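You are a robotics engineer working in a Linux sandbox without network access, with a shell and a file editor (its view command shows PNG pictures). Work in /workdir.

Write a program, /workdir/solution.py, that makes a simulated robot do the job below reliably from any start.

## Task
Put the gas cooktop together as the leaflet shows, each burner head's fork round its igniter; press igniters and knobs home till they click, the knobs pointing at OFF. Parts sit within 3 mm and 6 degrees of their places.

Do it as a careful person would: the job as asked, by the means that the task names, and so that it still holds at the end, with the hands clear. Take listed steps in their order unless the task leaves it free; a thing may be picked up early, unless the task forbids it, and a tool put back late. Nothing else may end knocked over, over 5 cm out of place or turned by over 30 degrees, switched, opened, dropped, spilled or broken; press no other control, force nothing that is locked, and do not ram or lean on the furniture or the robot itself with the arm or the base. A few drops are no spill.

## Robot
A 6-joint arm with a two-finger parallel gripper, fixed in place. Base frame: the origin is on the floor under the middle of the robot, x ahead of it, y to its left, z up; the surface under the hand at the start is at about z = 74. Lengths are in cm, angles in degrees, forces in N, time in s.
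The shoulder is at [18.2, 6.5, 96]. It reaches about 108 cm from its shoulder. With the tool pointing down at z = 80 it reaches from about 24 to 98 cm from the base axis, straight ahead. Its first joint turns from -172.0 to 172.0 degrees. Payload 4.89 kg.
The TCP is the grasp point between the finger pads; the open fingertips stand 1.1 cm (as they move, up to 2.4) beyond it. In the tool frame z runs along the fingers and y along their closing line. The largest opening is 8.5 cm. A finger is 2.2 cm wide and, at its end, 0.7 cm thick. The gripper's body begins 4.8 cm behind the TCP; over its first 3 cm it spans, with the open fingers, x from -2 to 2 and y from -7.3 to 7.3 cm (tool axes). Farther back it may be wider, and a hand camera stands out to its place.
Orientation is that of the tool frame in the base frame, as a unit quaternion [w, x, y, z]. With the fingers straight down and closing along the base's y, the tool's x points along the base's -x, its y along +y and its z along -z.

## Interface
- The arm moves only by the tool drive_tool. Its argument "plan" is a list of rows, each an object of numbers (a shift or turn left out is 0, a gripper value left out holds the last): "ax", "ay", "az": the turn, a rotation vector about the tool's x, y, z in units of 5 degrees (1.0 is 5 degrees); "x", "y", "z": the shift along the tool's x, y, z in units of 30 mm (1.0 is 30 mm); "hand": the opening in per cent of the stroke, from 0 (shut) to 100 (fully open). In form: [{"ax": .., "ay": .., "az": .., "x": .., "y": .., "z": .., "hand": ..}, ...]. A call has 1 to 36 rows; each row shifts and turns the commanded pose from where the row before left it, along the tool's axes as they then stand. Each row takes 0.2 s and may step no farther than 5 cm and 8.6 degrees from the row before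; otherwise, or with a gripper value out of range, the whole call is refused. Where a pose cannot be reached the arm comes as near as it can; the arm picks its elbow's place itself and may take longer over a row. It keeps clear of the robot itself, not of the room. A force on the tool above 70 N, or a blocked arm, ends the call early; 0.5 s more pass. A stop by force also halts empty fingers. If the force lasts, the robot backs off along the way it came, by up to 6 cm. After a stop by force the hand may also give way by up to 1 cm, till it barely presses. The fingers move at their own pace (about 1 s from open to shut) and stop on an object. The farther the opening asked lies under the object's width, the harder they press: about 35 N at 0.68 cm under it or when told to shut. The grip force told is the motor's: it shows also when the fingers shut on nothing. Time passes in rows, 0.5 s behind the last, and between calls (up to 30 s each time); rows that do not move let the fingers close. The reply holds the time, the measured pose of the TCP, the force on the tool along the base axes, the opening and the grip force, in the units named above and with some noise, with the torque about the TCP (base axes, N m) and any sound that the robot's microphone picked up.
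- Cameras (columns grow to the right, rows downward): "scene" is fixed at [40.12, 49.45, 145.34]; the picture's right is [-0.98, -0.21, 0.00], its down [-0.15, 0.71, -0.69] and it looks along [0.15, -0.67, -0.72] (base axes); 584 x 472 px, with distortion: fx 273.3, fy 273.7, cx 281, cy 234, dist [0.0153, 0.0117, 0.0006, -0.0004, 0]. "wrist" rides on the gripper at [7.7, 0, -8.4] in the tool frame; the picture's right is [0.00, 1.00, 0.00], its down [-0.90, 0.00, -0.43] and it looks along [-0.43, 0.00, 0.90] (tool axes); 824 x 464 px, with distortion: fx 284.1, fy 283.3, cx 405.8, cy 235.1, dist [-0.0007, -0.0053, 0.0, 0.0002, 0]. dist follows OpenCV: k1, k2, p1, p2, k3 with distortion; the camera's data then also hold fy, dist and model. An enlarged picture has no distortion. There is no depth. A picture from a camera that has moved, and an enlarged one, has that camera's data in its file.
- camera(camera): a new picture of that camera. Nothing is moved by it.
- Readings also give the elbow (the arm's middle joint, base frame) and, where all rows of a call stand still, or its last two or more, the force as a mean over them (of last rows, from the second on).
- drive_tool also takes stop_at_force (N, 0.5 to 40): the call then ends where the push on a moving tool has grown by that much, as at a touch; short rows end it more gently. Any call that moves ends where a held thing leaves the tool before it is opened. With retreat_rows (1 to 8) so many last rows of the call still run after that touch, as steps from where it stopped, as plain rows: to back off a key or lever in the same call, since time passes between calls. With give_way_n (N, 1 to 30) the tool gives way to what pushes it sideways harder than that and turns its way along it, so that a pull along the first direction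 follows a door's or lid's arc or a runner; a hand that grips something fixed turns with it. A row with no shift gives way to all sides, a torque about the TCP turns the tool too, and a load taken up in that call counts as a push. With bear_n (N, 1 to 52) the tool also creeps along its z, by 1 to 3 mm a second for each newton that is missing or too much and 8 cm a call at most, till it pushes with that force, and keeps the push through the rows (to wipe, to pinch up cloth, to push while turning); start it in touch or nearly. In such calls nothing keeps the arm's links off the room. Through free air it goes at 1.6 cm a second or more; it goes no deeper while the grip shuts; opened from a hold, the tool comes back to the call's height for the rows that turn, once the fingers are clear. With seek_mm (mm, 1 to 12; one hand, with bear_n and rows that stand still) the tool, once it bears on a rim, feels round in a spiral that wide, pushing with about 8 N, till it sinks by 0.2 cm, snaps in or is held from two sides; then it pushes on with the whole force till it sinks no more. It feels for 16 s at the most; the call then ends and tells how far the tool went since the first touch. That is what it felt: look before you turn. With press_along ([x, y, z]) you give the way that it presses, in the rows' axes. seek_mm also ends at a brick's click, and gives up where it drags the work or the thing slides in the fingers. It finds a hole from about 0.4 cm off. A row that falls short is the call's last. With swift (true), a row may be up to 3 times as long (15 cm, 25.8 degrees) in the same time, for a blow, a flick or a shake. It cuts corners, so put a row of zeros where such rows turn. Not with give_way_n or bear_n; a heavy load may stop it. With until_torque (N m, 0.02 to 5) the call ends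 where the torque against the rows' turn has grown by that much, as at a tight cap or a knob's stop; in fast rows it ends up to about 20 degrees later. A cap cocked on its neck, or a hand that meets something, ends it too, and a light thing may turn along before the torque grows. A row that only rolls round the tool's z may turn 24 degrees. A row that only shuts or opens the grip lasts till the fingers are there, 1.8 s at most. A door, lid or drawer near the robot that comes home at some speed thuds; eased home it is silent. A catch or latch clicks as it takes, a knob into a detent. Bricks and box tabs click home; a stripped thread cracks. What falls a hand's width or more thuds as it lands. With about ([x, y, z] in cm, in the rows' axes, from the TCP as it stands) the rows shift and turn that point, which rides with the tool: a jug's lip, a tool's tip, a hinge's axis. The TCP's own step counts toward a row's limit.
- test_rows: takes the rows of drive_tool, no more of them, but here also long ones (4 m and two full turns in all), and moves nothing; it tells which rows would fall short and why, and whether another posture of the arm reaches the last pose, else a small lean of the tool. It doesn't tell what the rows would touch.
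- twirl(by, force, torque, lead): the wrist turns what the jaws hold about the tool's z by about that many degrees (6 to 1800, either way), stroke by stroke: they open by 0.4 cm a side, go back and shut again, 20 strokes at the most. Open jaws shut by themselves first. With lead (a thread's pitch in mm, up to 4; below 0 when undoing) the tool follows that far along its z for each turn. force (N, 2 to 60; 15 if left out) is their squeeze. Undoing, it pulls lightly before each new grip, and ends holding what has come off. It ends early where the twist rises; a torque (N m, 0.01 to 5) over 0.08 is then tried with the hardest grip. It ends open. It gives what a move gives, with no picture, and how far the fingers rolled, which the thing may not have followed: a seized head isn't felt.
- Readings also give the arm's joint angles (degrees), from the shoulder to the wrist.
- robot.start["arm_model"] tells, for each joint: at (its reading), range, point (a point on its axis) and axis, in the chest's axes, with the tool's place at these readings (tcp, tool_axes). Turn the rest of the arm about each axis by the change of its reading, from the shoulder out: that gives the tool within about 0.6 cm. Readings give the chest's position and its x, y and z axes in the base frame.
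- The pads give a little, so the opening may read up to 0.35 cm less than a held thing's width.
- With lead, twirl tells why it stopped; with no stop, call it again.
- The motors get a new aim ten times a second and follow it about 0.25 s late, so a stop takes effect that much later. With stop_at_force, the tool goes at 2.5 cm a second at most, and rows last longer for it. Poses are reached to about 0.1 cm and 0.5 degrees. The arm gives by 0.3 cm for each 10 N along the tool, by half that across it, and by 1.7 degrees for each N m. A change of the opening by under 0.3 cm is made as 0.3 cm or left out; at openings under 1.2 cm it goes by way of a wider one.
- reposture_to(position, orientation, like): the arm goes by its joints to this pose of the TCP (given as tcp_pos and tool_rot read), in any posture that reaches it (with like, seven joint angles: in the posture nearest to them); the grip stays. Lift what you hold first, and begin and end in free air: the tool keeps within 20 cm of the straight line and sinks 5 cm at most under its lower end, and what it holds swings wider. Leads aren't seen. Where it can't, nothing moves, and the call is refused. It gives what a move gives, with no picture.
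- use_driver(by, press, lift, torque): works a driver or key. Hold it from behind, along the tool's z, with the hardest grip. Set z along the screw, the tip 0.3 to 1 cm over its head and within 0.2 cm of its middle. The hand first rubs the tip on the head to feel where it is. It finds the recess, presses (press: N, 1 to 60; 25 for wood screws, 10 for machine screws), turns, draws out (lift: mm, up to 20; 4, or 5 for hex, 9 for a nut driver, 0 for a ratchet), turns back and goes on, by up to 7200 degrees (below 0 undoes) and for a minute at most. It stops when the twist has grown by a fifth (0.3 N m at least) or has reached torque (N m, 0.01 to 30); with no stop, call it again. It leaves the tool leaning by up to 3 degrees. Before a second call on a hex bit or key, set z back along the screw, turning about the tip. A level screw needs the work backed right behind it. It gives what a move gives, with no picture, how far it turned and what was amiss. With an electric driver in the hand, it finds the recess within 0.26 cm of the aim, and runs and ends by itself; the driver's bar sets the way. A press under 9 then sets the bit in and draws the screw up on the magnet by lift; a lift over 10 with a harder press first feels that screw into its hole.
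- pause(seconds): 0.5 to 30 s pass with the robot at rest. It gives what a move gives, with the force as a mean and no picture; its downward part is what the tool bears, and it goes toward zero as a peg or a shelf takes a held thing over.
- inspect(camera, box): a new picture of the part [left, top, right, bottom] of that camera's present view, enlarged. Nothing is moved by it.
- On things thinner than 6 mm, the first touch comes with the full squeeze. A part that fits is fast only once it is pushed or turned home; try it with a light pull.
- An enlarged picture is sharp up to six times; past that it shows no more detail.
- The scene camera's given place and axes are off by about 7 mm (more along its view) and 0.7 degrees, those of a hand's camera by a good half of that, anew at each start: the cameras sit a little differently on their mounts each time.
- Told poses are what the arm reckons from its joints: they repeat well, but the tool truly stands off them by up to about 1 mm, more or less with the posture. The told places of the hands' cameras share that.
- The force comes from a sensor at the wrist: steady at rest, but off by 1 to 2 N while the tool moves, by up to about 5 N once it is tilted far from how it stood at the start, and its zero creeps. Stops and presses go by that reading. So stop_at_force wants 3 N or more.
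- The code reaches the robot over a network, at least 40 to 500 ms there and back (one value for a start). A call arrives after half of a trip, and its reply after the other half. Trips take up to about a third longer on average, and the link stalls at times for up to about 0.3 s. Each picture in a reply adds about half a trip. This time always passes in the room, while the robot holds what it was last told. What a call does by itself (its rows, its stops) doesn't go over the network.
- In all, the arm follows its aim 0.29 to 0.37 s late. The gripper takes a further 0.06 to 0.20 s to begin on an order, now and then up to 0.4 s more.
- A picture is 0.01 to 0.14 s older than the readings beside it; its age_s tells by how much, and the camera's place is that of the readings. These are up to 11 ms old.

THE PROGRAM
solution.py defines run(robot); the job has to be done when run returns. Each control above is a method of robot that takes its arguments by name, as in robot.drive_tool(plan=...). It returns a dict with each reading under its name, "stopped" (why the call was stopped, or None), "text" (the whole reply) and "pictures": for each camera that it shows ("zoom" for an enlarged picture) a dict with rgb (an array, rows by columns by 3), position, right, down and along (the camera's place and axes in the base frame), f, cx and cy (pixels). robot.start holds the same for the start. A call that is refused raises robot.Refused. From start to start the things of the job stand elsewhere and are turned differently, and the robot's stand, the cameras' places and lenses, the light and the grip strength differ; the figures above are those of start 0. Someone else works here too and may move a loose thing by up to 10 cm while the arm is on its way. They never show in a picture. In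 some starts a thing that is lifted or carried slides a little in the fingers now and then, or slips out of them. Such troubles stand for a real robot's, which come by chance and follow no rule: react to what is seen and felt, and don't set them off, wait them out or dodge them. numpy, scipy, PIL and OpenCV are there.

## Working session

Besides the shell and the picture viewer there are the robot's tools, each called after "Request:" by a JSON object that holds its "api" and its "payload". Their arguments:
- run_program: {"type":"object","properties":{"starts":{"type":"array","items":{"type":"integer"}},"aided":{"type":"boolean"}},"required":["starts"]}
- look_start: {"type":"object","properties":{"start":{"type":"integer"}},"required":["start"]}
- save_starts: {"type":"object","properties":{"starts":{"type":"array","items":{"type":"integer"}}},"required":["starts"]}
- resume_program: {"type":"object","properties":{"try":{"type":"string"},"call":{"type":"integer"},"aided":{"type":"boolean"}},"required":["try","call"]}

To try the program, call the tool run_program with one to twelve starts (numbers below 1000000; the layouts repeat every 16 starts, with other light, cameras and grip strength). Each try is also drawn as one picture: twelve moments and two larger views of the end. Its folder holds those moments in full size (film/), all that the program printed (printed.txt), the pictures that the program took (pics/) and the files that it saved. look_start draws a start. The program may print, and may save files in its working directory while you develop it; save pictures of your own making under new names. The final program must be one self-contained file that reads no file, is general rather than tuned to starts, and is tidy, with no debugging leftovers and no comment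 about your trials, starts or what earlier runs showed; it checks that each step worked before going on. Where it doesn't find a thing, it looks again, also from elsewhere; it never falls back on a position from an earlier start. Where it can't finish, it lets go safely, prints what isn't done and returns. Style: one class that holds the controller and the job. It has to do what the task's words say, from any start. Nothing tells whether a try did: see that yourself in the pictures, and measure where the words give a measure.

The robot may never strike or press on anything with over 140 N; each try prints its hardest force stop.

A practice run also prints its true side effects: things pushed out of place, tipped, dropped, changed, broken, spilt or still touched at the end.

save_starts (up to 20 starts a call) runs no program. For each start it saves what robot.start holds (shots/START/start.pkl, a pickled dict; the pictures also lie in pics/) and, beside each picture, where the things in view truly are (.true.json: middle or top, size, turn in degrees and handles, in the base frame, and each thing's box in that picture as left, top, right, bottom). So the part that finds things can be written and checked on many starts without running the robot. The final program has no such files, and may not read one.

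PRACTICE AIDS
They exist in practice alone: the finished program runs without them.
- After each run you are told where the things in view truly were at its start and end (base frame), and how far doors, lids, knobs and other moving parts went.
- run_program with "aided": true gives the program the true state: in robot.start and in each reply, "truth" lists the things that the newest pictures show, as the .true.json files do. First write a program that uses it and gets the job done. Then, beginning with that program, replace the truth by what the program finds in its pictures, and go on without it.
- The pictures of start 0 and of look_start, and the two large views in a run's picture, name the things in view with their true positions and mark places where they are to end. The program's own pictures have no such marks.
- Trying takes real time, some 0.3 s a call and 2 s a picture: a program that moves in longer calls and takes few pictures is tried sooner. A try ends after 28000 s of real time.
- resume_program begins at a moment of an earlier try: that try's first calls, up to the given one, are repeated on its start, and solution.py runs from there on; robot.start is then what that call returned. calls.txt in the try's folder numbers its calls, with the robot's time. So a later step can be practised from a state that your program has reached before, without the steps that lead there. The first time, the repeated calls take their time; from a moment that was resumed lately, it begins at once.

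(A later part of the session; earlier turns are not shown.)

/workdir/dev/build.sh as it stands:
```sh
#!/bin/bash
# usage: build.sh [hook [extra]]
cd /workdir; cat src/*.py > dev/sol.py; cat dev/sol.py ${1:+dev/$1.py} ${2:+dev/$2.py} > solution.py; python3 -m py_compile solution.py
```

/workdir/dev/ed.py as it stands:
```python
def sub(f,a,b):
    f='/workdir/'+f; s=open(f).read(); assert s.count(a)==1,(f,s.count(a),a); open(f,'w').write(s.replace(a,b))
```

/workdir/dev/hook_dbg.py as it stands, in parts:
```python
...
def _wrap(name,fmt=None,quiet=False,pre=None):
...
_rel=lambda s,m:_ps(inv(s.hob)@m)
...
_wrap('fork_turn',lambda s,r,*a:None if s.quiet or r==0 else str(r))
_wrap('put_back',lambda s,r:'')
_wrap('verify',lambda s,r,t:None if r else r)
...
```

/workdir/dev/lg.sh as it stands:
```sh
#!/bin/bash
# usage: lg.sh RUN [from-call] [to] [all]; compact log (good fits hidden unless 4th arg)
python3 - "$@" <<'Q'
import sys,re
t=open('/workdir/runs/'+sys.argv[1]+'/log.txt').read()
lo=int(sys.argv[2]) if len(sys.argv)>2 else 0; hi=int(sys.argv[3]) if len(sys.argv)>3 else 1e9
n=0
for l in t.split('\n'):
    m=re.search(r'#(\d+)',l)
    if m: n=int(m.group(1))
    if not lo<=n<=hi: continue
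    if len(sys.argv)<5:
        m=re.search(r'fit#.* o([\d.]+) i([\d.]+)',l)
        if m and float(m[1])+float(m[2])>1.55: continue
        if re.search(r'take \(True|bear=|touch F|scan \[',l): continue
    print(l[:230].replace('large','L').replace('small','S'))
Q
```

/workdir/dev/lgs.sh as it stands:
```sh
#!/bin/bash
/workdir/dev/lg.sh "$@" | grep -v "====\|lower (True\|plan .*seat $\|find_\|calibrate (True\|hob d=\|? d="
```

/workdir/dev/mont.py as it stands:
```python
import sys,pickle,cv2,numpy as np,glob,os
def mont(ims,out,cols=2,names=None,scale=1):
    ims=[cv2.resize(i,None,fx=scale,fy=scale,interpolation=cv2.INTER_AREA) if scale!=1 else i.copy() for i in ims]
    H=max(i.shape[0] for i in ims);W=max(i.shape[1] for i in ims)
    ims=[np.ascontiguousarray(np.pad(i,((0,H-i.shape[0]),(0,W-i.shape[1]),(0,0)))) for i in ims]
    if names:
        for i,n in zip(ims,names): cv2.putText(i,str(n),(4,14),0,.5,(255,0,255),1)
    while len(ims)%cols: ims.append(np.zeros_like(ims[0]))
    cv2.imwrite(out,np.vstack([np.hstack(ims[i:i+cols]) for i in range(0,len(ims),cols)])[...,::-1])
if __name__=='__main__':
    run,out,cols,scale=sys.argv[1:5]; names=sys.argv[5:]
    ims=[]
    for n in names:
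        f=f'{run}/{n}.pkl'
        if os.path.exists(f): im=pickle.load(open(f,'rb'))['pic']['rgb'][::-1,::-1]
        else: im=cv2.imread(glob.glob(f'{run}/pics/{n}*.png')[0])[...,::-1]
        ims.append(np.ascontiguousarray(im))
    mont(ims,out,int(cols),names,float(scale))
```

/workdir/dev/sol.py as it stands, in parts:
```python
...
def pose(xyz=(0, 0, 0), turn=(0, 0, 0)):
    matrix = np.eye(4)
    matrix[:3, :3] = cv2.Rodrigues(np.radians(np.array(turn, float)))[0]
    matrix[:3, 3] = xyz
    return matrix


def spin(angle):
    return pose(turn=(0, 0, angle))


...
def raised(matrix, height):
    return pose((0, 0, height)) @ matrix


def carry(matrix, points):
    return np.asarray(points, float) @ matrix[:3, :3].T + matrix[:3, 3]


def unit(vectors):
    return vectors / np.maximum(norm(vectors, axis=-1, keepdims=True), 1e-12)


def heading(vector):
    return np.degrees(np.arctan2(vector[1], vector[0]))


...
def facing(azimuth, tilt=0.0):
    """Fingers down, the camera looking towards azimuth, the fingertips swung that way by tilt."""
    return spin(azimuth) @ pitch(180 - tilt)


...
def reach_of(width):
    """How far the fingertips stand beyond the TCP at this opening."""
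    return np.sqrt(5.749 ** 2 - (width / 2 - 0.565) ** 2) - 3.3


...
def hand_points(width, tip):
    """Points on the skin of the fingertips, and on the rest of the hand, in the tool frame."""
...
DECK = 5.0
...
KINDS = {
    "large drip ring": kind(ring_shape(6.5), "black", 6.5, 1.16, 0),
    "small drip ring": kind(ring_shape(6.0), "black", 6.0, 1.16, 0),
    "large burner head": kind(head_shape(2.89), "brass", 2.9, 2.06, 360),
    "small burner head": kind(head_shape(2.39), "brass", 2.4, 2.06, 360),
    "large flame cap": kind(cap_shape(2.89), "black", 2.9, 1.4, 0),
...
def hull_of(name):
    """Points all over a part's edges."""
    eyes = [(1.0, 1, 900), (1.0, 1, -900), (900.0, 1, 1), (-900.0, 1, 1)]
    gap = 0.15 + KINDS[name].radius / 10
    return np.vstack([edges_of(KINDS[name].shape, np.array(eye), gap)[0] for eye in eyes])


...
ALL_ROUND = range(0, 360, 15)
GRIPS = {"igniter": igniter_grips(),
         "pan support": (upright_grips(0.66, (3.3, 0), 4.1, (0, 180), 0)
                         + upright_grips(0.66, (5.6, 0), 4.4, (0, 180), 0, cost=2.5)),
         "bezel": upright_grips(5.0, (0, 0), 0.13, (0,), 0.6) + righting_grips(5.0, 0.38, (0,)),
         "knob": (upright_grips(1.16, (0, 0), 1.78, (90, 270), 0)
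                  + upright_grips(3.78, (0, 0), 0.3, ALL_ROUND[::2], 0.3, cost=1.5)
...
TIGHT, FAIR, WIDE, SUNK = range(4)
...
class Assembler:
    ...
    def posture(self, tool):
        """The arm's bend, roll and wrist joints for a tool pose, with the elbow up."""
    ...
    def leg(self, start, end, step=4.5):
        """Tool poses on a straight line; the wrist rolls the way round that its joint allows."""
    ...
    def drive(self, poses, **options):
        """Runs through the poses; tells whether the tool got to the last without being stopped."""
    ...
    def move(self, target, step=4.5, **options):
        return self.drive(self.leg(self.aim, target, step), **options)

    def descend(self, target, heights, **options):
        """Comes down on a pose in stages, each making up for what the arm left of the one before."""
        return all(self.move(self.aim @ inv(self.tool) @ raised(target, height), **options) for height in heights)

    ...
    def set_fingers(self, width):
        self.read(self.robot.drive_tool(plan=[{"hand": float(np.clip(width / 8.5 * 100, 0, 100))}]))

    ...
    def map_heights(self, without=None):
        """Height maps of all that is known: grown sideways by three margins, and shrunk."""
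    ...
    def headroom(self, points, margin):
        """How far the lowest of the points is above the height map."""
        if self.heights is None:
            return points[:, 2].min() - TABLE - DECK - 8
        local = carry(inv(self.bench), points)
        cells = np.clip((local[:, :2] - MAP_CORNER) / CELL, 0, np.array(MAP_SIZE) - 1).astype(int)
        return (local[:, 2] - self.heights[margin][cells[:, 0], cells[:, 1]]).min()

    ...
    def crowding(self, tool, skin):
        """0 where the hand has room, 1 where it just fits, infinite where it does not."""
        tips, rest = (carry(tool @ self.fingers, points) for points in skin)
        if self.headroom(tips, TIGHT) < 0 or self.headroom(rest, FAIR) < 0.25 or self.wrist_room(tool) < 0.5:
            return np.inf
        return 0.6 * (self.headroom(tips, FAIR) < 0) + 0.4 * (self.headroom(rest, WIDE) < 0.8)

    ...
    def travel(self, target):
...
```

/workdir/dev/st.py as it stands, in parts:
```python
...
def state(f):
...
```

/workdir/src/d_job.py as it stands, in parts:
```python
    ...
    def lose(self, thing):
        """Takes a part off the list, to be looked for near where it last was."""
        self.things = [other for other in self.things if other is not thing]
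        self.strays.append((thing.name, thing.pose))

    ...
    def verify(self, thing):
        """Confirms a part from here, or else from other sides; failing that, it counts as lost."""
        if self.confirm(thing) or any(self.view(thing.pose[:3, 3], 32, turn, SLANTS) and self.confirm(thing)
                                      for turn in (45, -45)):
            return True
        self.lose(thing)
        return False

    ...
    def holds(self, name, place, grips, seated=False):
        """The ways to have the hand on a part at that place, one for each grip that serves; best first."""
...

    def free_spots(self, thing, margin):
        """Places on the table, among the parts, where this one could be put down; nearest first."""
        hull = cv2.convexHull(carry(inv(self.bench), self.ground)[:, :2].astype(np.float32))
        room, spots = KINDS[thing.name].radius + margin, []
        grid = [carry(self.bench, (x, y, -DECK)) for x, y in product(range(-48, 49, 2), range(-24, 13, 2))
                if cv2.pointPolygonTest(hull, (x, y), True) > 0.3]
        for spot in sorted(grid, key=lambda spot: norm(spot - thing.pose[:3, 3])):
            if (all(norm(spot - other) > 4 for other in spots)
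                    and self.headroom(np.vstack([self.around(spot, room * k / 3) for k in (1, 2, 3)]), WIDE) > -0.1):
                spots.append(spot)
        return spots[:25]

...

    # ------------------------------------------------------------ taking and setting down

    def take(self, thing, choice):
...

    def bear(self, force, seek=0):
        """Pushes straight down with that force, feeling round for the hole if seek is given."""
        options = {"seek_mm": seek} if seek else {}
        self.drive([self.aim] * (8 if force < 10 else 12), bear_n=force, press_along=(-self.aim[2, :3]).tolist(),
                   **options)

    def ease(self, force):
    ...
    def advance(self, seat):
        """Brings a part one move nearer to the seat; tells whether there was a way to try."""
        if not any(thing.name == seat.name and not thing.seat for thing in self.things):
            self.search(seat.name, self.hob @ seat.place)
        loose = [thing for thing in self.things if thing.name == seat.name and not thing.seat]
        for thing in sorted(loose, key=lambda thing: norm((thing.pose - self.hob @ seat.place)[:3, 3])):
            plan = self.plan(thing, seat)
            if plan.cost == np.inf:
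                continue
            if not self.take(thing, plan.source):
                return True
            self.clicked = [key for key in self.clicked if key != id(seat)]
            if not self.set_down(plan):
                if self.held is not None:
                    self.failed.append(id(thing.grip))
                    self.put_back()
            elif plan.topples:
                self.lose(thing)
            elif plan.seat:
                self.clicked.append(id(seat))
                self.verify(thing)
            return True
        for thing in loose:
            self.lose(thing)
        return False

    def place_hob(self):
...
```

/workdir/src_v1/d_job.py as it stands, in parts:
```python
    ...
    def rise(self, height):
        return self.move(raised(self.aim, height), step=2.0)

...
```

View /workdir/v/m.png

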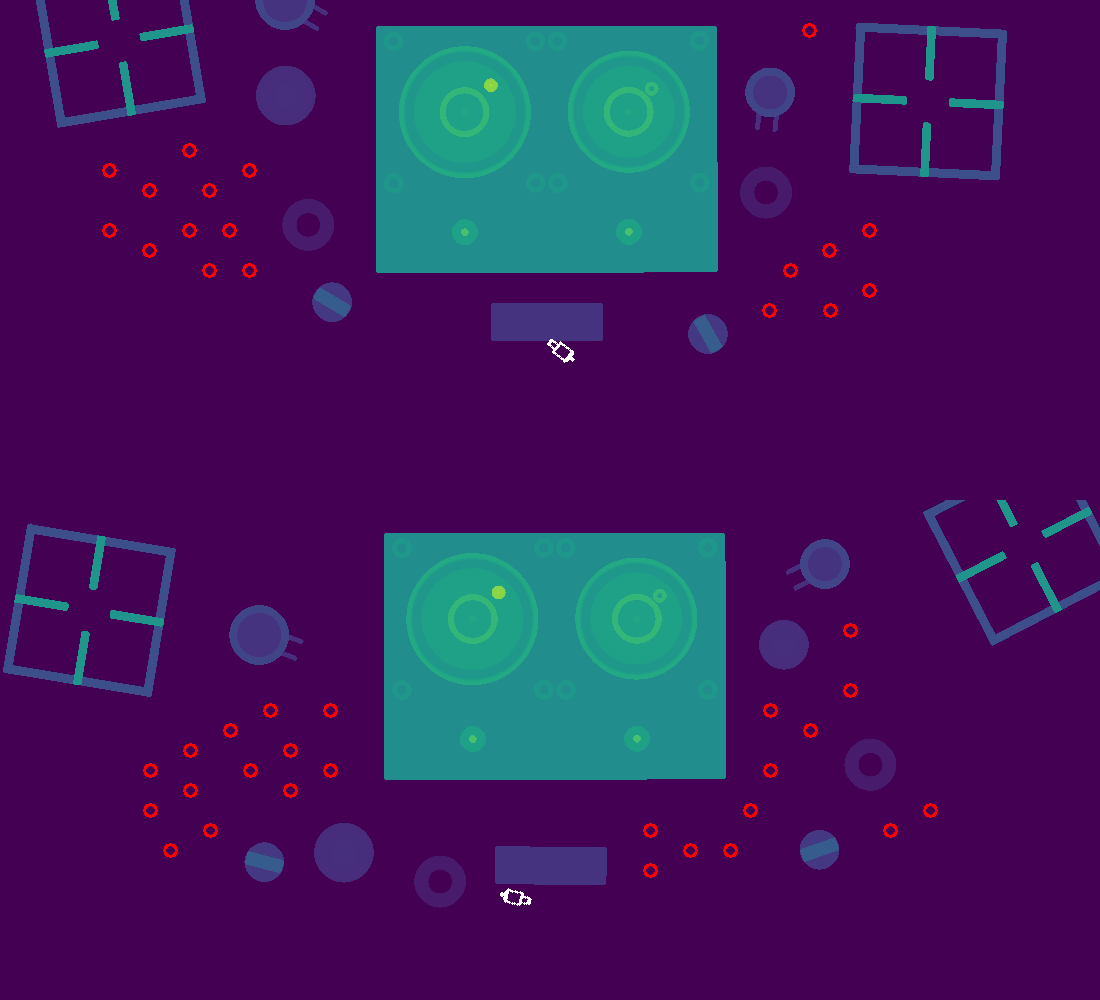

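```bash
cd /workdir && python3 - <<'E'
import sys; sys.path.insert(0,'/workdir/dev')
from ed import sub
sub('src/d_job.py','''        hull = cv2.convexHull(carry(inv(self.bench), self.ground)[:, :2].astype(np.float32))
        room, spots = KINDS[thing.name].radius + margin, []
        grid = [carry(self.bench, (x, y, -DECK)) for x, y in product(range(-48, 49, 2), range(-24, 13, 2))
                if cv2.pointPolygonTest(hull, (x, y), True) > 0.3]
        for spot in sorted(grid, key=lambda spot: norm(spot - thing.pose[:3, 3])):
            if (all(norm(spot - other) > 4 for other in spots)
''','''        room, spots = KINDS[thing.name].radius + margin, []
        grid = [carry(self.bench, (x, y, -DECK)) for x, y in product(range(-48, 49, 2), range(-24, 13, 2))]
        for spot in sorted(grid, key=lambda spot: norm(spot - thing.pose[:3, 3])):
            if (self.inland(spot) > 0.3 and all(norm(spot - other) > 4 for other in spots)
''')
sub('src/d_job.py','''    def free_spots(self''','''    def inland(self, point):
        """How far a point lies within the area that the parts have shown to be table."""
        outline = cv2.convexHull(self.ground[:, :2].astype(np.float32))
        return cv2.pointPolygonTest(outline, (float(point[0]), float(point[1])), True)

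    def free_spots(self''')
sub('src/d_job.py','''    # ------------------------------------------------------------ taking and setting down
''','''    def way_out(self, thing):
        """For a part with no room round it: where to put the shut fingertips on it, and where to draw it."""
        hull, axis = carry(thing.pose, hull_of(thing.name)), thing.pose[:3, 2]
        top = hull[hull[:, 2] > hull[:, 2].max() - 0.05].mean(0)
        tips, reach = hand_points(0, reach_of(0)), reach_of(0)
        tools = [pose(top) @ facing(azimuth, tilt) @ pose((x, y, -reach)) @ inv(self.fingers)
                 for tilt, x in ((0, 0), (0, 0.6), (0, -0.6), (15, -1), (30, -1), (45, -1))
                 for y, azimuth in product((0, 0.35, -0.35), ALL_ROUND)]
        tools = [tool for tool in tools if self.posture(tool).fits and self.crowding(tool, tips) < np.inf]

        def risk(shift):
            rolling = (1 - abs(axis[2])) * norm(np.cross(unit(shift), axis))
            return norm(shift) + 5 * rolling + 2 * max(0, -self.inland(top + shift))

        shifts = [length * spin(heading(axis) + turn)[:3, 0] for length, turn in product((2, 3.5, 5), ALL_ROUND)]
        for shift in sorted(shifts, key=risk):
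            steps = [pose(share * shift) for share in (0.25, 0.5, 0.75, 1)]
            if (all(self.headroom(carry(step, hull), TIGHT) > -0.15 for step in steps)
                    and len(self.holds(thing.name, steps[-1] @ thing.pose, GRIPS[thing.name])) > 3):
                for tool in tools:
                    if all(self.posture(step @ tool).fits and self.crowding(step @ tool, tips) < np.inf
                           for step in steps):
                        return Record(tool=inv(thing.pose) @ tool, shift=steps[-1])
        return None

    # ------------------------------------------------------------ taking and setting down

    def draw_out(self, thing):
        """Slides a part to where it can be taken; tells whether there was a way to try."""
        self.map_heights(thing)
        way = self.way_out(thing)
        if way is None or not self.travel(raised(thing.pose @ way.tool, 7)):
            return False
        if self.verify(thing) and self.travel(raised(thing.pose @ way.tool, 7)):
            self.set_fingers(0)
            self.descend(thing.pose @ way.tool, (3, 0.5), step=0.5, stop_at_force=5)
            self.descend(thing.pose @ way.tool, (-0.6,), step=0.1, stop_at_force=3)
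            self.bear(3, path=self.leg(self.aim, way.shift @ self.aim, 0.2))
            self.move(raised(self.aim, 0.6), step=0.1)
            self.rise(7)
            self.set_fingers(8.5)
            thing.pose = way.shift @ thing.pose
            self.lose(thing)
        return True
''')
sub('src/d_job.py','''    def bear(self, force, seek=0):
        """Pushes straight down with that force, feeling round for the hole if seek is given."""
        options = {"seek_mm": seek} if seek else {}
        self.drive([self.aim] * (8 if force < 10 else 12), bear_n=force, press_along=(-self.aim[2, :3]).tolist(),
                   **options)
''','''    def bear(self, force, seek=0, path=()):
        """Pushes straight down with that force, feeling round for a hole or going along a path if given."""
        options = {"seek_mm": seek} if seek else {}
        self.drive([self.aim] * (8 if force < 10 else 12) + list(path), bear_n=force,
                   press_along=(-self.aim[2, :3]).tolist(), **options)
''')
sub('src/d_job.py','''        for thing in loose:
            self.lose(thing)
        return False
''','''        if any(self.draw_out(thing) for thing in loose):
            return True
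        for thing in loose:
            self.lose(thing)
        return False
''')
sub('dev/hook_dbg.py',"_wrap('put_back'","_wrap('way_out',lambda s,r,t:r and (_rel(s,t.pose@r.tool),(inv(s.hob)@r.shift@s.hob)[:2,3]))\n_wrap('draw_out',lambda s,r,t:r)\n_wrap('put_back'")
E
dev/build.sh hook_dbg; cd dev; python3 - <<'E'
from st import *
for f in ['020_start7/plan095.pkl','020_start15/plan098.pkl']:
    a,d,_=state('/workdir/runs/'+f); t=a.things[d['thing']]; a.map_heights(t); t0=time.time(); w=a.way_out(t)
    print((inv(a.hob)@t.pose)[:3,2],(inv(a.hob)@w.shift@a.hob)[:3,3],(inv(a.hob)@t.pose@w.tool)[:3],a.inland(t.pose[:3,3]),time.time()-t0)
E
cd ..; dev/lgs.sh 020_start9; echo; dev/lgs.sh 020_start14
```

```text
[ 0.79 -0.62  0.  ] [ 1.57 -1.24  0.  ] [[  1.    -0.    -0.     1.71]
 [ -0.    -1.     0.   -20.5 ]
 [ -0.     0.    -1.    -1.43]] 0.0 0.22617316246032715
[-0.97  0.24  0.  ] [-1.94  0.49  0.  ] [[  0.7   -0.71  -0.    -4.37]
 [ -0.71  -0.7    0.   -24.74]
 [ -0.     0.    -1.    -1.45]] 0.0 0.256803035736084
   fit#19 S burner head d=(-0.04 0.04 -0.00|0.0 0.0 -5.5) o0.64 i0.39 s1.00 
   fit#29 S drip ring d=(-0.05 0.01 0.00|0.0 0.0 0.0) o0.33 i0.33 s1.00 
   fit#33 S flame cap d=(0.00 0.06 0.04|0.0 0.0 0.0) o0.76 i0.48 s1.00 
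   fit#36 knob d=(0.03 -0.07 0.00|0.0 0.0 -3.0) o0.49 i0.22 s1.00 mark 0.09
   fit#36 S flame cap d=(0.04 0.02 0.06|0.0 0.0 0.0) o1.00 i0.16 s1.00 
#41 survey missing [] [30s]
#98 plan igniter at (14.5 -16.2 -4.41 tilt 90) cost 3.6 w1.2 tilt 30->30 open 2.2 STAGE (10.6 -20.1 -4.40 tilt 90) 
   fit#229 pan support d=(-0.04 0.00 0.00|-0.1 0.1 -0.3) o0.86 i0.69 s0.86 
#320 fork_turn None 
#334 fork_turn None 
#334 review True 


   fit#22 L drip ring d=(0.04 -0.00 -0.01|0.0 0.0 0.0) o0.24 i0.40 s1.00 
   fit#29 S burner head d=(-0.03 -0.11 -0.01|0.0 0.0 -3.2) o0.67 i0.30 s1.00 
   fit#30 S flame cap d=(0.02 0.02 0.02|0.0 0.0 0.0) o1.00 i0.52 s1.00 
   fit#31 S drip ring d=(0.15 0.07 0.01|0.0 0.0 0.0) o0.46 i0.38 s1.00 
   fit#37 bezel d=(0.12 0.01 -0.01|0.0 0.0 0.0) o0.45 i0.47 s1.00 
#41 survey missing [] [31s]
#49 lose LOST L drip ring at (-41.7 -7.2 -4.97 tilt 0) 
#49 take (False, 'w', 8.53) 
#51 attitudes [] 
#51 examine False 
#54 search L drip ring missing [] [6s]
#88 plan igniter at (-14.1 -17.2 -4.40 tilt 90) cost 3.3 w1.2 tilt 15->15 open 2.2 STAGE (-18.3 -16.8 -4.40 tilt 90) 
   fit#105 igniter d=(-0.00 0.13 0.18|-3.4 0.0 -0.0) o0.20 i0.38 s1.00 
   fit#107 igniter d=(0.01 0.54 0.05|-0.1 0.0 -0.0) o0.53 i0.35 s1.00 
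   fit#109 igniter d=(-0.00 -0.37 -0.04|2.5 0.0 0.0) o0.20 i0.06 s1.00 
#109 lose LOST igniter at (-18.3 -16.8 -4.40 tilt 90) 
#109 verify False 
#109 take (False, 'w', 8.49) 
#111 attitudes ['(-19.0 -16.7 -4.38 tilt 90)', '(-18.9 -16.7 -4.24 tilt 98)', '(-18.9 -16.8 -4.03 tilt 107)', '(-19.0 -16.7 -4.22 tilt 80)', '(-18.9 -16.8 -4.05 tilt 114)', '(-19.5 -16.3 -5.10 tilt 94)', '(-18.8 -16.9 -3.77 tilt 1
#113 triangulate (1.64, 3.2, '(-19.0 -16.6 -4.44 tilt 90)') [3s]
#113 examine ('(-19.0 -16.6 -4.40 tilt 90)', 'flat', '') [6s]
#113 search igniter missing [] [7s]
   fit#238 pan support d=(0.16 0.04 0.14|0.2 -1.7 -0.4) o0.48 i0.25 s0.86 
   fit#239 pan support d=(1.06 -0.04 -0.75|-0.1 -11.4 0.1) o0.94 i0.57 s0.91 
   fit#239 pan support d=(-0.00 -0.00 -0.00|0.0 -0.0 -0.0) o0.95 i0.56 s0.91 
#240 lower (False, '(1.12 0.05 1.32|-0.0 -9.2 0.1)', 'Fz', -1.2) 
   fit#244 pan support d=(-0.01 -0.00 -0.01|-0.1 1.7 -0.0) o0.27 i0.35 s0.96 
   fit#245 pan support d=(1.09 -0.00 -0.68|-0.1 -11.2 -0.1) o0.93 i0.42 s0.88 
   fit#245 pan support d=(0.00 -0.00 -0.00|0.0 -0.0 -0.0) o0.93 i0.42 s0.88 
#246 lower (False, '(1.23 -0.02 1.33|-0.0 -9.6 0.2)', 'Fz', -3.1) 
   fit#250 pan support d=(-0.03 -0.01 0.21|0.1 2.3 -0.0) o0.34 i0.40 s0.98 
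   fit#251 pan support d=(0.89 0.00 -0.83|-0.1 -5.5 0.1) o0.50 i0.50 s0.90 
   fit#251 pan support d=(0.19 -0.02 -0.20|-0.3 -1.8 0.2) o0.68 i0.42 s0.90 
#251 gauge GAUGE FAILED 
#252 lower (False, '(0.16 0.07 2.07|-0.1 0.1 0.1)', 'Fz', -2.4) 
#253 set_down False 
   fit#255 pan support d=(0.17 -0.02 -0.10|-0.2 -3.2 -0.2) o0.64 i0.56 s0.99 
   fit#256 pan support d=(0.55 -0.01 -0.05|-0.2 -3.6 -0.1) o0.70 i0.42 s0.98 
   fit#256 pan support d=(0.00 0.00 0.00|-0.0 0.0 -0.0) o0.70 i0.41 s0.98 
#256 gauge GAUGE FAILED 
   #258 stop=6 stop: row 3: the arm was blocked (forearm on something outside) F [0.2, -0.1, -2.5] w 0.71 z 82.18 
#258 lower (False, '(-0.20 0.11 1.85|0.3 0.3 0.3)', 'Fz', -2.5) 
   fit#261 pan support d=(0.14 0.01 0.14|-0.3 -2.9 0.1) o0.69 i0.71 s0.98 
   #262 stop=6 stop: row 4: the arm was blocked (forearm on something outside) F [0.4, 0.3, -3.5] w 0.71 z 82.8 
#262 lower (False, '(-0.10 0.09 2.73|0.3 -1.4 0.1)', 'Fz', -3.5) 
   #264  stop: row 6: the arm was blocked (forearm on something outside) F [0.7, 0.9, -4.0] w 0.71 z 84.98 
#264 travel False 
#265 set_down False 
#269 put_back  
   fit#271 pan support d=(0.00 -0.07 -0.00|0.4 -0.1 -1.1) o0.05 i0.05 s0.98 
   fit#273 pan support d=(0.00 -0.04 0.01|-0.2 -0.4 -0.2) o0.06 i0.07 s1.00 
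   fit#275 pan support d=(0.02 0.02 0.01|0.1 0.0 0.3) o0.04 i0.03 s1.00 
#275 lose LOST pan support at (-41.0 10.7 2.33 tilt 1) 
#275 verify False 
#275 take (False, 'w', 8.53) 
#278 search pan support missing [] [6s]
#397 port_turn -1.7 
#397 fork_turn None 
#408 fork_turn 347.14285714285717 
#411 review True 
```

```bash
cd /workdir && dev/lg.sh 020_start14 228 300 all | cut -c1-150 | grep -v "fit#2[4-7]"; python3 - <<'E'
import cv2,numpy as np,sys,re
sys.path.insert(0,'dev')
from mont import mont
n=[230,239,245,251,256,261]
mont([cv2.imread('runs/020_start14/fit%03d.jpg'%k)[...,::-1] for k in n],'v/m.png',2,n,0.8)
E
ls runs/020_start14/film
```

```text
   fit#228 S flame cap d=(0.04 -0.00 -0.00|-0.2 -0.5 0.0) o1.00 i0.99 s1.00 
#228 advance ==== S S flame cap True open 6 t=451 cpu=65 
#228 plan pan support at (-40.9 11.2 -4.98 tilt 0) cost 3.5 w0.7 tilt 40->40 open 2.5 seat 
   fit#230 pan support d=(0.00 -0.04 0.03|0.0 0.0 0.0) o0.99 i0.82 s1.00 
#235 take (True, 'w', 0.68) 
   fit#237 hob d=(-0.05 0.02 0.03|0.0 0.0 0.1) o0.86 i0.61 s0.07 
   fit#238 pan support d=(0.16 0.04 0.14|0.2 -1.7 -0.4) o0.48 i0.25 s0.86 
   fit#239 pan support d=(1.06 -0.04 -0.75|-0.1 -11.4 0.1) o0.94 i0.57 s0.91 
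   fit#239 pan support d=(-0.00 -0.00 -0.00|0.0 -0.0 -0.0) o0.95 i0.56 s0.91 
   #240 stop=6 stop: row 2: touch F [-1.5, -0.6, -1.2] w 0.68 z 87.68 
#240 lower (False, '(1.12 0.05 1.32|-0.0 -9.2 0.1)', 'Fz', -1.2) 
   #246 stop=6 stop: row 2: touch F [-0.9, -0.8, -3.1] w 0.68 z 87.46 
#246 lower (False, '(1.23 -0.02 1.33|-0.0 -9.6 0.2)', 'Fz', -3.1) 
#251 gauge GAUGE FAILED 
   #252 stop=6 stop: row 2: touch F [-3.7, -0.1, -2.4] w 0.68 z 87.4 
#252 lower (False, '(0.16 0.07 2.07|-0.1 0.1 0.1)', 'Fz', -2.4) 
#253 set_down False 
#256 gauge GAUGE FAILED 
   #258 stop=6 stop: row 3: the arm was blocked (forearm on something outside) F [0.2, -0.1, -2.5] w 0.71 z 82.18 
#258 lower (False, '(-0.20 0.11 1.85|0.3 0.3 0.3)', 'Fz', -2.5) 
   #262 stop=6 stop: row 4: the arm was blocked (forearm on something outside) F [0.4, 0.3, -3.5] w 0.71 z 82.8 
#262 lower (False, '(-0.10 0.09 2.73|0.3 -1.4 0.1)', 'Fz', -3.5) 
   #264  stop: row 6: the arm was blocked (forearm on something outside) F [0.7, 0.9, -4.0] w 0.71 z 84.98 
#264 travel False 
#265 set_down False 
   #266 stop=4 stop: row 4: touch F [0.4, 0.9, -4.2] w 0.71 z 87.16 
#269 put_back  
#269 advance ==== L pan support True open 6 t=513 cpu=69 [4s]
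#269 plan pan support at (-41.0 10.7 2.33 tilt 1) cost 3.8 w0.7 tilt 41->40 open 2.5 seat 
#275 lose LOST pan support at (-41.0 10.7 2.33 tilt 1) 
#275 verify False 
#275 take (False, 'w', 8.53) 
#275 advance ==== L pan support True open 6 t=530 cpu=71 
#277 scan [(1.8, 'pan support')] [6s]
#278 search pan support missing [] [6s]
#278 plan pan support at (-36.4 9.3 -4.99 tilt 0) cost 2.1 w0.7 tilt 20->20 open 2.5 seat 
   fit#280 pan support d=(0.01 -0.03 0.06|0.0 0.0 -0.0) o1.00 i0.85 s1.00 
#285 take (True, 'w', 0.68) 
   fit#287 hob d=(-0.07 0.09 0.03|0.0 0.0 -0.1) o1.00 i0.89 s0.08 
   fit#288 pan support d=(0.05 -0.01 -0.01|-0.1 -0.2 0.2) o0.97 i0.83 s0.72 
   #291 stop=4 stop: row 13: touch F [-0.3, -0.8, -2.4] w 0.68 z 85.77 
#291 lower (True, '(-0.03 -0.05 0.03|-0.0 0.2 0.2)', 'Fz', -2.4) 
   fit#295 pan support d=(0.06 -0.03 0.03|-0.0 -0.1 0.1) o0.98 i0.85 s0.97 
#295 advance ==== L pan support True open 5 t=568 cpu=78 
#295 plan pan support at (43.4 17.7 -4.98 tilt 0) cost 0.5 w0.7 tilt 0->0 open 2.5 seat 
   fit#297 pan support d=(-0.02 -0.01 0.04|0.0 0.0 -0.0) o1.00 i0.81 s1.00 
00_0s.png
01_28s.png
02_76s.png
03_102s.png
04_132s.png
05_184s.png
06_241s.png
07_340s.png
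08_423s.png
09_527s.png
10_740s.png
11_780s.png
```

View /workdir/v/m.png

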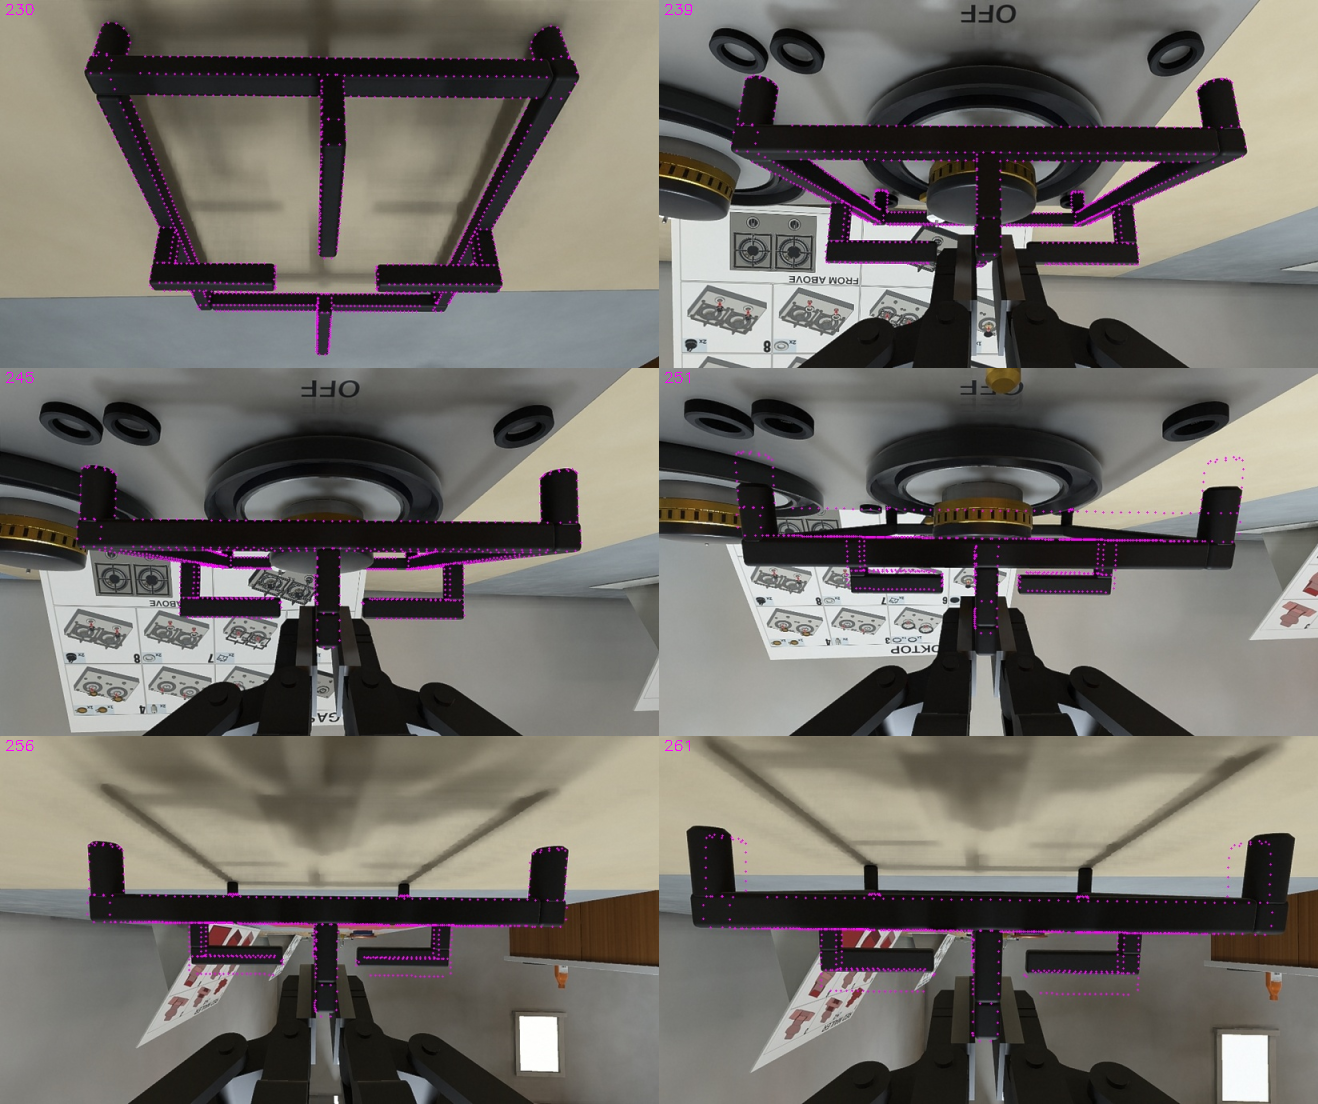

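View /workdir/runs/020_start14/film.png

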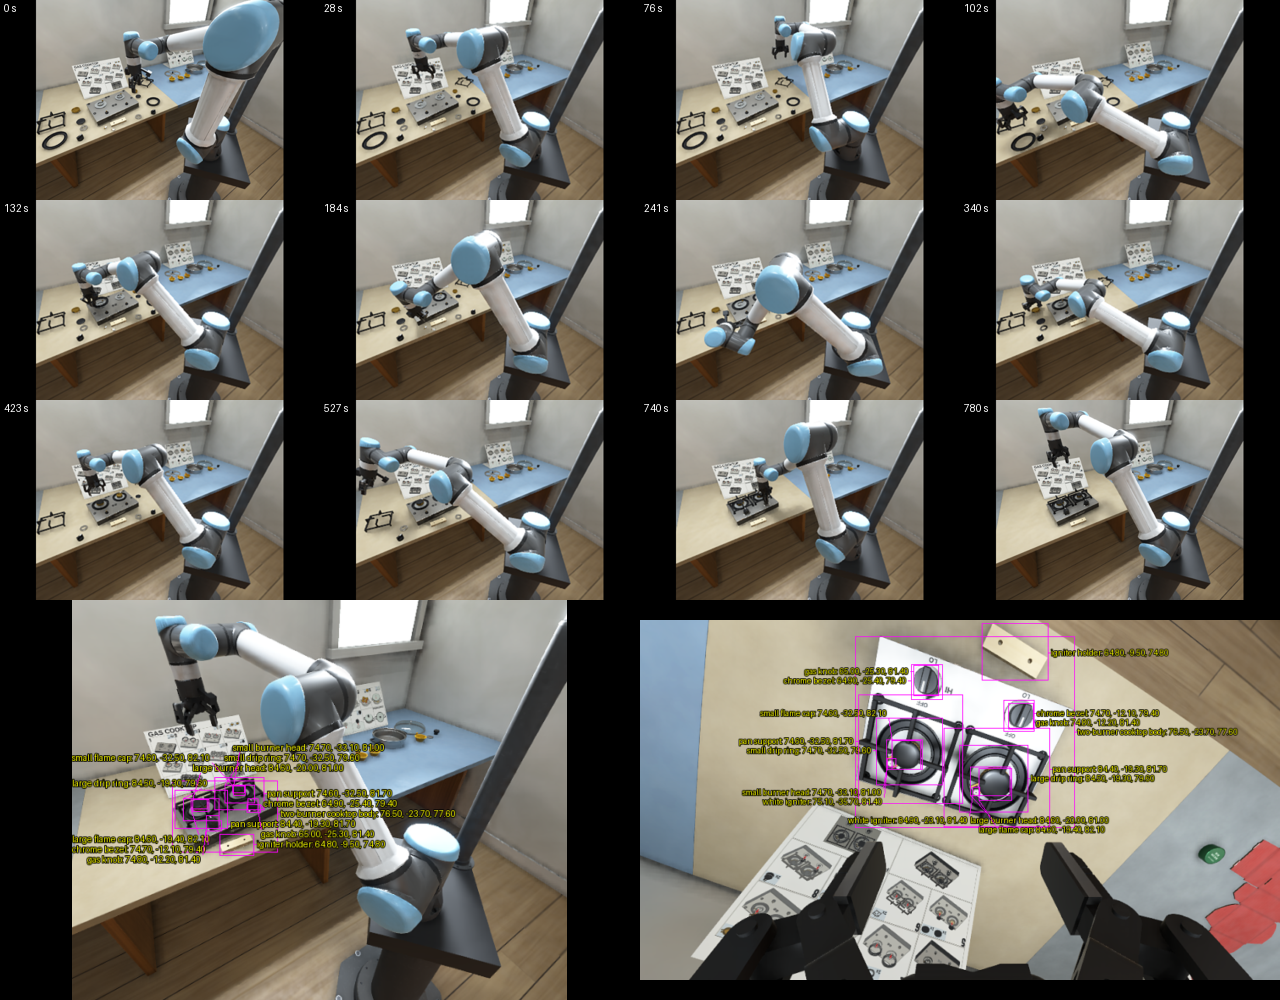

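```bash
cd /workdir && for r in 017_start2 017_start4 020_start9 020_start14; do echo $r; grep -A7 "plan pan support" runs/$r/log.txt | grep "plan pan\|pan support d=\|take\|left the" | cut -c1-130; done; grep -n "force\|torque" start0/*.txt 2>/dev/null | head
```

```text
017_start2
#210 plan pan support at (-43.6 12.1 -5.00 tilt 0) cost 3.7 w0.7 tilt 40->40 open 2.5 seat 
   fit#212 pan support d=(0.04 -0.00 0.07|0.0 0.0 0.0) o0.99 i0.81 s1.00 
#217 take (True, 'w', 0.68) 
   #218  stop: row 21: the held thing left the tool F [0.0, 0.1, 0.0] w 0.0 z 89.33 
#232 plan pan support at (-19.7 2.2 -1.81 tilt 21) cost 0.9 w0.7 tilt 21->0 open 2.5 seat 
   fit#234 pan support d=(0.02 0.01 0.04|0.1 -0.0 -0.0) o0.93 i0.84 s0.89 
#239 take (True, 'w', 0.68) 
   fit#242 pan support d=(-0.14 0.01 -0.03|-0.0 -0.1 -0.2) o0.94 i0.71 s0.87 
   fit#249 pan support d=(-0.00 -0.13 0.05|0.0 0.1 -0.0) o0.91 i0.76 s0.99 
#249 plan pan support at (38.4 15.8 -4.97 tilt 0) cost 0.5 w0.7 tilt 0->0 open 2.5 seat 
   fit#251 pan support d=(-0.03 -0.00 0.02|0.0 0.0 -0.0) o1.00 i0.82 s1.00 
#256 take (True, 'w', 0.68) 
   fit#259 pan support d=(0.09 0.02 -0.01|-0.0 -0.3 -0.1) o0.98 i0.79 s0.64 
   fit#266 pan support d=(-0.01 0.07 0.03|-0.0 -0.2 -0.1) o0.91 i0.82 s0.98 
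017_start4
#215 plan pan support at (-46.2 -1.8 -5.02 tilt 0) cost 0.5 w0.7 tilt 0->0 open 2.5 seat 
   fit#217 pan support d=(0.07 0.11 0.02|0.0 0.0 0.0) o0.95 i0.79 s1.00 
#222 take (True, 'w', 0.68) 
   fit#225 pan support d=(0.04 -0.02 0.09|-0.1 -0.2 0.6) o0.91 i0.77 s0.63 
   fit#232 pan support d=(-0.07 -0.07 0.03|-0.1 -0.2 -0.1) o0.86 i0.82 s0.98 
#232 plan pan support at (42.2 -7.3 -5.00 tilt 0) cost 5.3 w0.7 tilt 40->40 open 2.5 STAGE (44.7 11.8 -5.00 tilt 0) 
   fit#234 pan support d=(0.04 0.08 0.06|0.0 0.0 0.0) o1.00 i0.82 s1.00 
#239 take (True, 'w', 0.68) 
   fit#241 pan support d=(-0.07 -0.01 0.04|-0.0 0.9 -0.1) o0.50 i0.30 s0.82 
   fit#242 pan support d=(0.49 -0.02 -0.55|-0.1 -5.5 -0.0) o0.97 i0.73 s0.90 
   fit#242 pan support d=(-0.00 -0.00 -0.00|0.0 -0.0 -0.0) o0.97 i0.73 s0.90 
#248 plan pan support at (44.7 11.8 -5.00 tilt 0) cost 0.6 w0.7 tilt 0->0 open 2.5 seat 
   fit#250 pan support d=(-0.05 -0.07 0.03|0.0 0.0 -0.0) o0.99 i0.78 s1.00 
#255 take (True, 'w', 0.68) 
   fit#258 pan support d=(0.03 -0.00 0.06|-0.3 -0.2 0.2) o0.94 i0.79 s0.61 
   fit#265 pan support d=(-0.07 -0.06 0.03|-0.1 -0.1 0.2) o0.88 i0.83 s0.99 
020_start9
#202 plan pan support at (-39.2 19.4 -4.96 tilt 0) cost 3.2 w0.7 tilt 30->30 open 2.5 seat 
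   fit#204 pan support d=(0.02 -0.01 0.04|0.0 0.0 0.0) o1.00 i0.78 s1.00 
#209 take (True, 'w', 0.67) 
   fit#212 pan support d=(-0.01 0.00 -0.05|-0.1 -0.1 -0.0) o0.94 i0.80 s0.85 
   fit#219 pan support d=(0.05 0.09 0.03|-0.1 -0.1 0.2) o0.98 i0.83 s0.99 
#219 plan pan support at (39.8 17.9 -4.97 tilt 0) cost 0.5 w0.7 tilt 0->0 open 2.5 seat 
   fit#221 pan support d=(-0.06 0.02 0.03|0.0 0.0 -0.0) o0.98 i0.75 s1.00 
#226 take (True, 'w', 0.67) 
   fit#229 pan support d=(-0.04 0.00 0.00|-0.1 0.1 -0.3) o0.86 i0.69 s0.86 
   fit#236 pan support d=(0.06 -0.11 0.08|0.0 0.1 0.0) o0.90 i0.73 s1.00 
020_start14
#228 plan pan support at (-40.9 11.2 -4.98 tilt 0) cost 3.5 w0.7 tilt 40->40 open 2.5 seat 
   fit#230 pan support d=(0.00 -0.04 0.03|0.0 0.0 0.0) o0.99 i0.82 s1.00 
#235 take (True, 'w', 0.68) 
   fit#238 pan support d=(0.16 0.04 0.14|0.2 -1.7 -0.4) o0.48 i0.25 s0.86 
   fit#239 pan support d=(1.06 -0.04 -0.75|-0.1 -11.4 0.1) o0.94 i0.57 s0.91 
   fit#239 pan support d=(-0.00 -0.00 -0.00|0.0 -0.0 -0.0) o0.95 i0.56 s0.91 
#269 plan pan support at (-41.0 10.7 2.33 tilt 1) cost 3.8 w0.7 tilt 41->40 open 2.5 seat 
   fit#271 pan support d=(0.00 -0.07 -0.00|0.4 -0.1 -1.1) o0.05 i0.05 s0.98 
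   fit#273 pan support d=(0.00 -0.04 0.01|-0.2 -0.4 -0.2) o0.06 i0.07 s1.00 
   fit#275 pan support d=(0.02 0.02 0.01|0.1 0.0 0.3) o0.04 i0.03 s1.00 
#275 take (False, 'w', 8.53) 
#278 plan pan support at (-36.4 9.3 -4.99 tilt 0) cost 2.1 w0.7 tilt 20->20 open 2.5 seat 
   fit#280 pan support d=(0.01 -0.03 0.06|0.0 0.0 -0.0) o1.00 i0.85 s1.00 
#285 take (True, 'w', 0.68) 
   fit#288 pan support d=(0.05 -0.01 -0.01|-0.1 -0.2 0.2) o0.97 i0.83 s0.72 
   fit#295 pan support d=(0.06 -0.03 0.03|-0.0 -0.1 0.1) o0.98 i0.85 s0.97 
#295 plan pan support at (43.4 17.7 -4.98 tilt 0) cost 0.5 w0.7 tilt 0->0 open 2.5 seat 
   fit#297 pan support d=(-0.02 -0.01 0.04|0.0 0.0 -0.0) o1.00 i0.81 s1.00 
#302 take (True, 'w', 0.68) 
   fit#305 pan support d=(0.21 0.02 -0.24|0.5 -3.5 -0.1) o0.99 i0.82 s0.58 
   fit#312 pan support d=(0.06 0.05 0.05|-0.0 -0.2 -0.3) o0.97 i0.82 s0.98 
```

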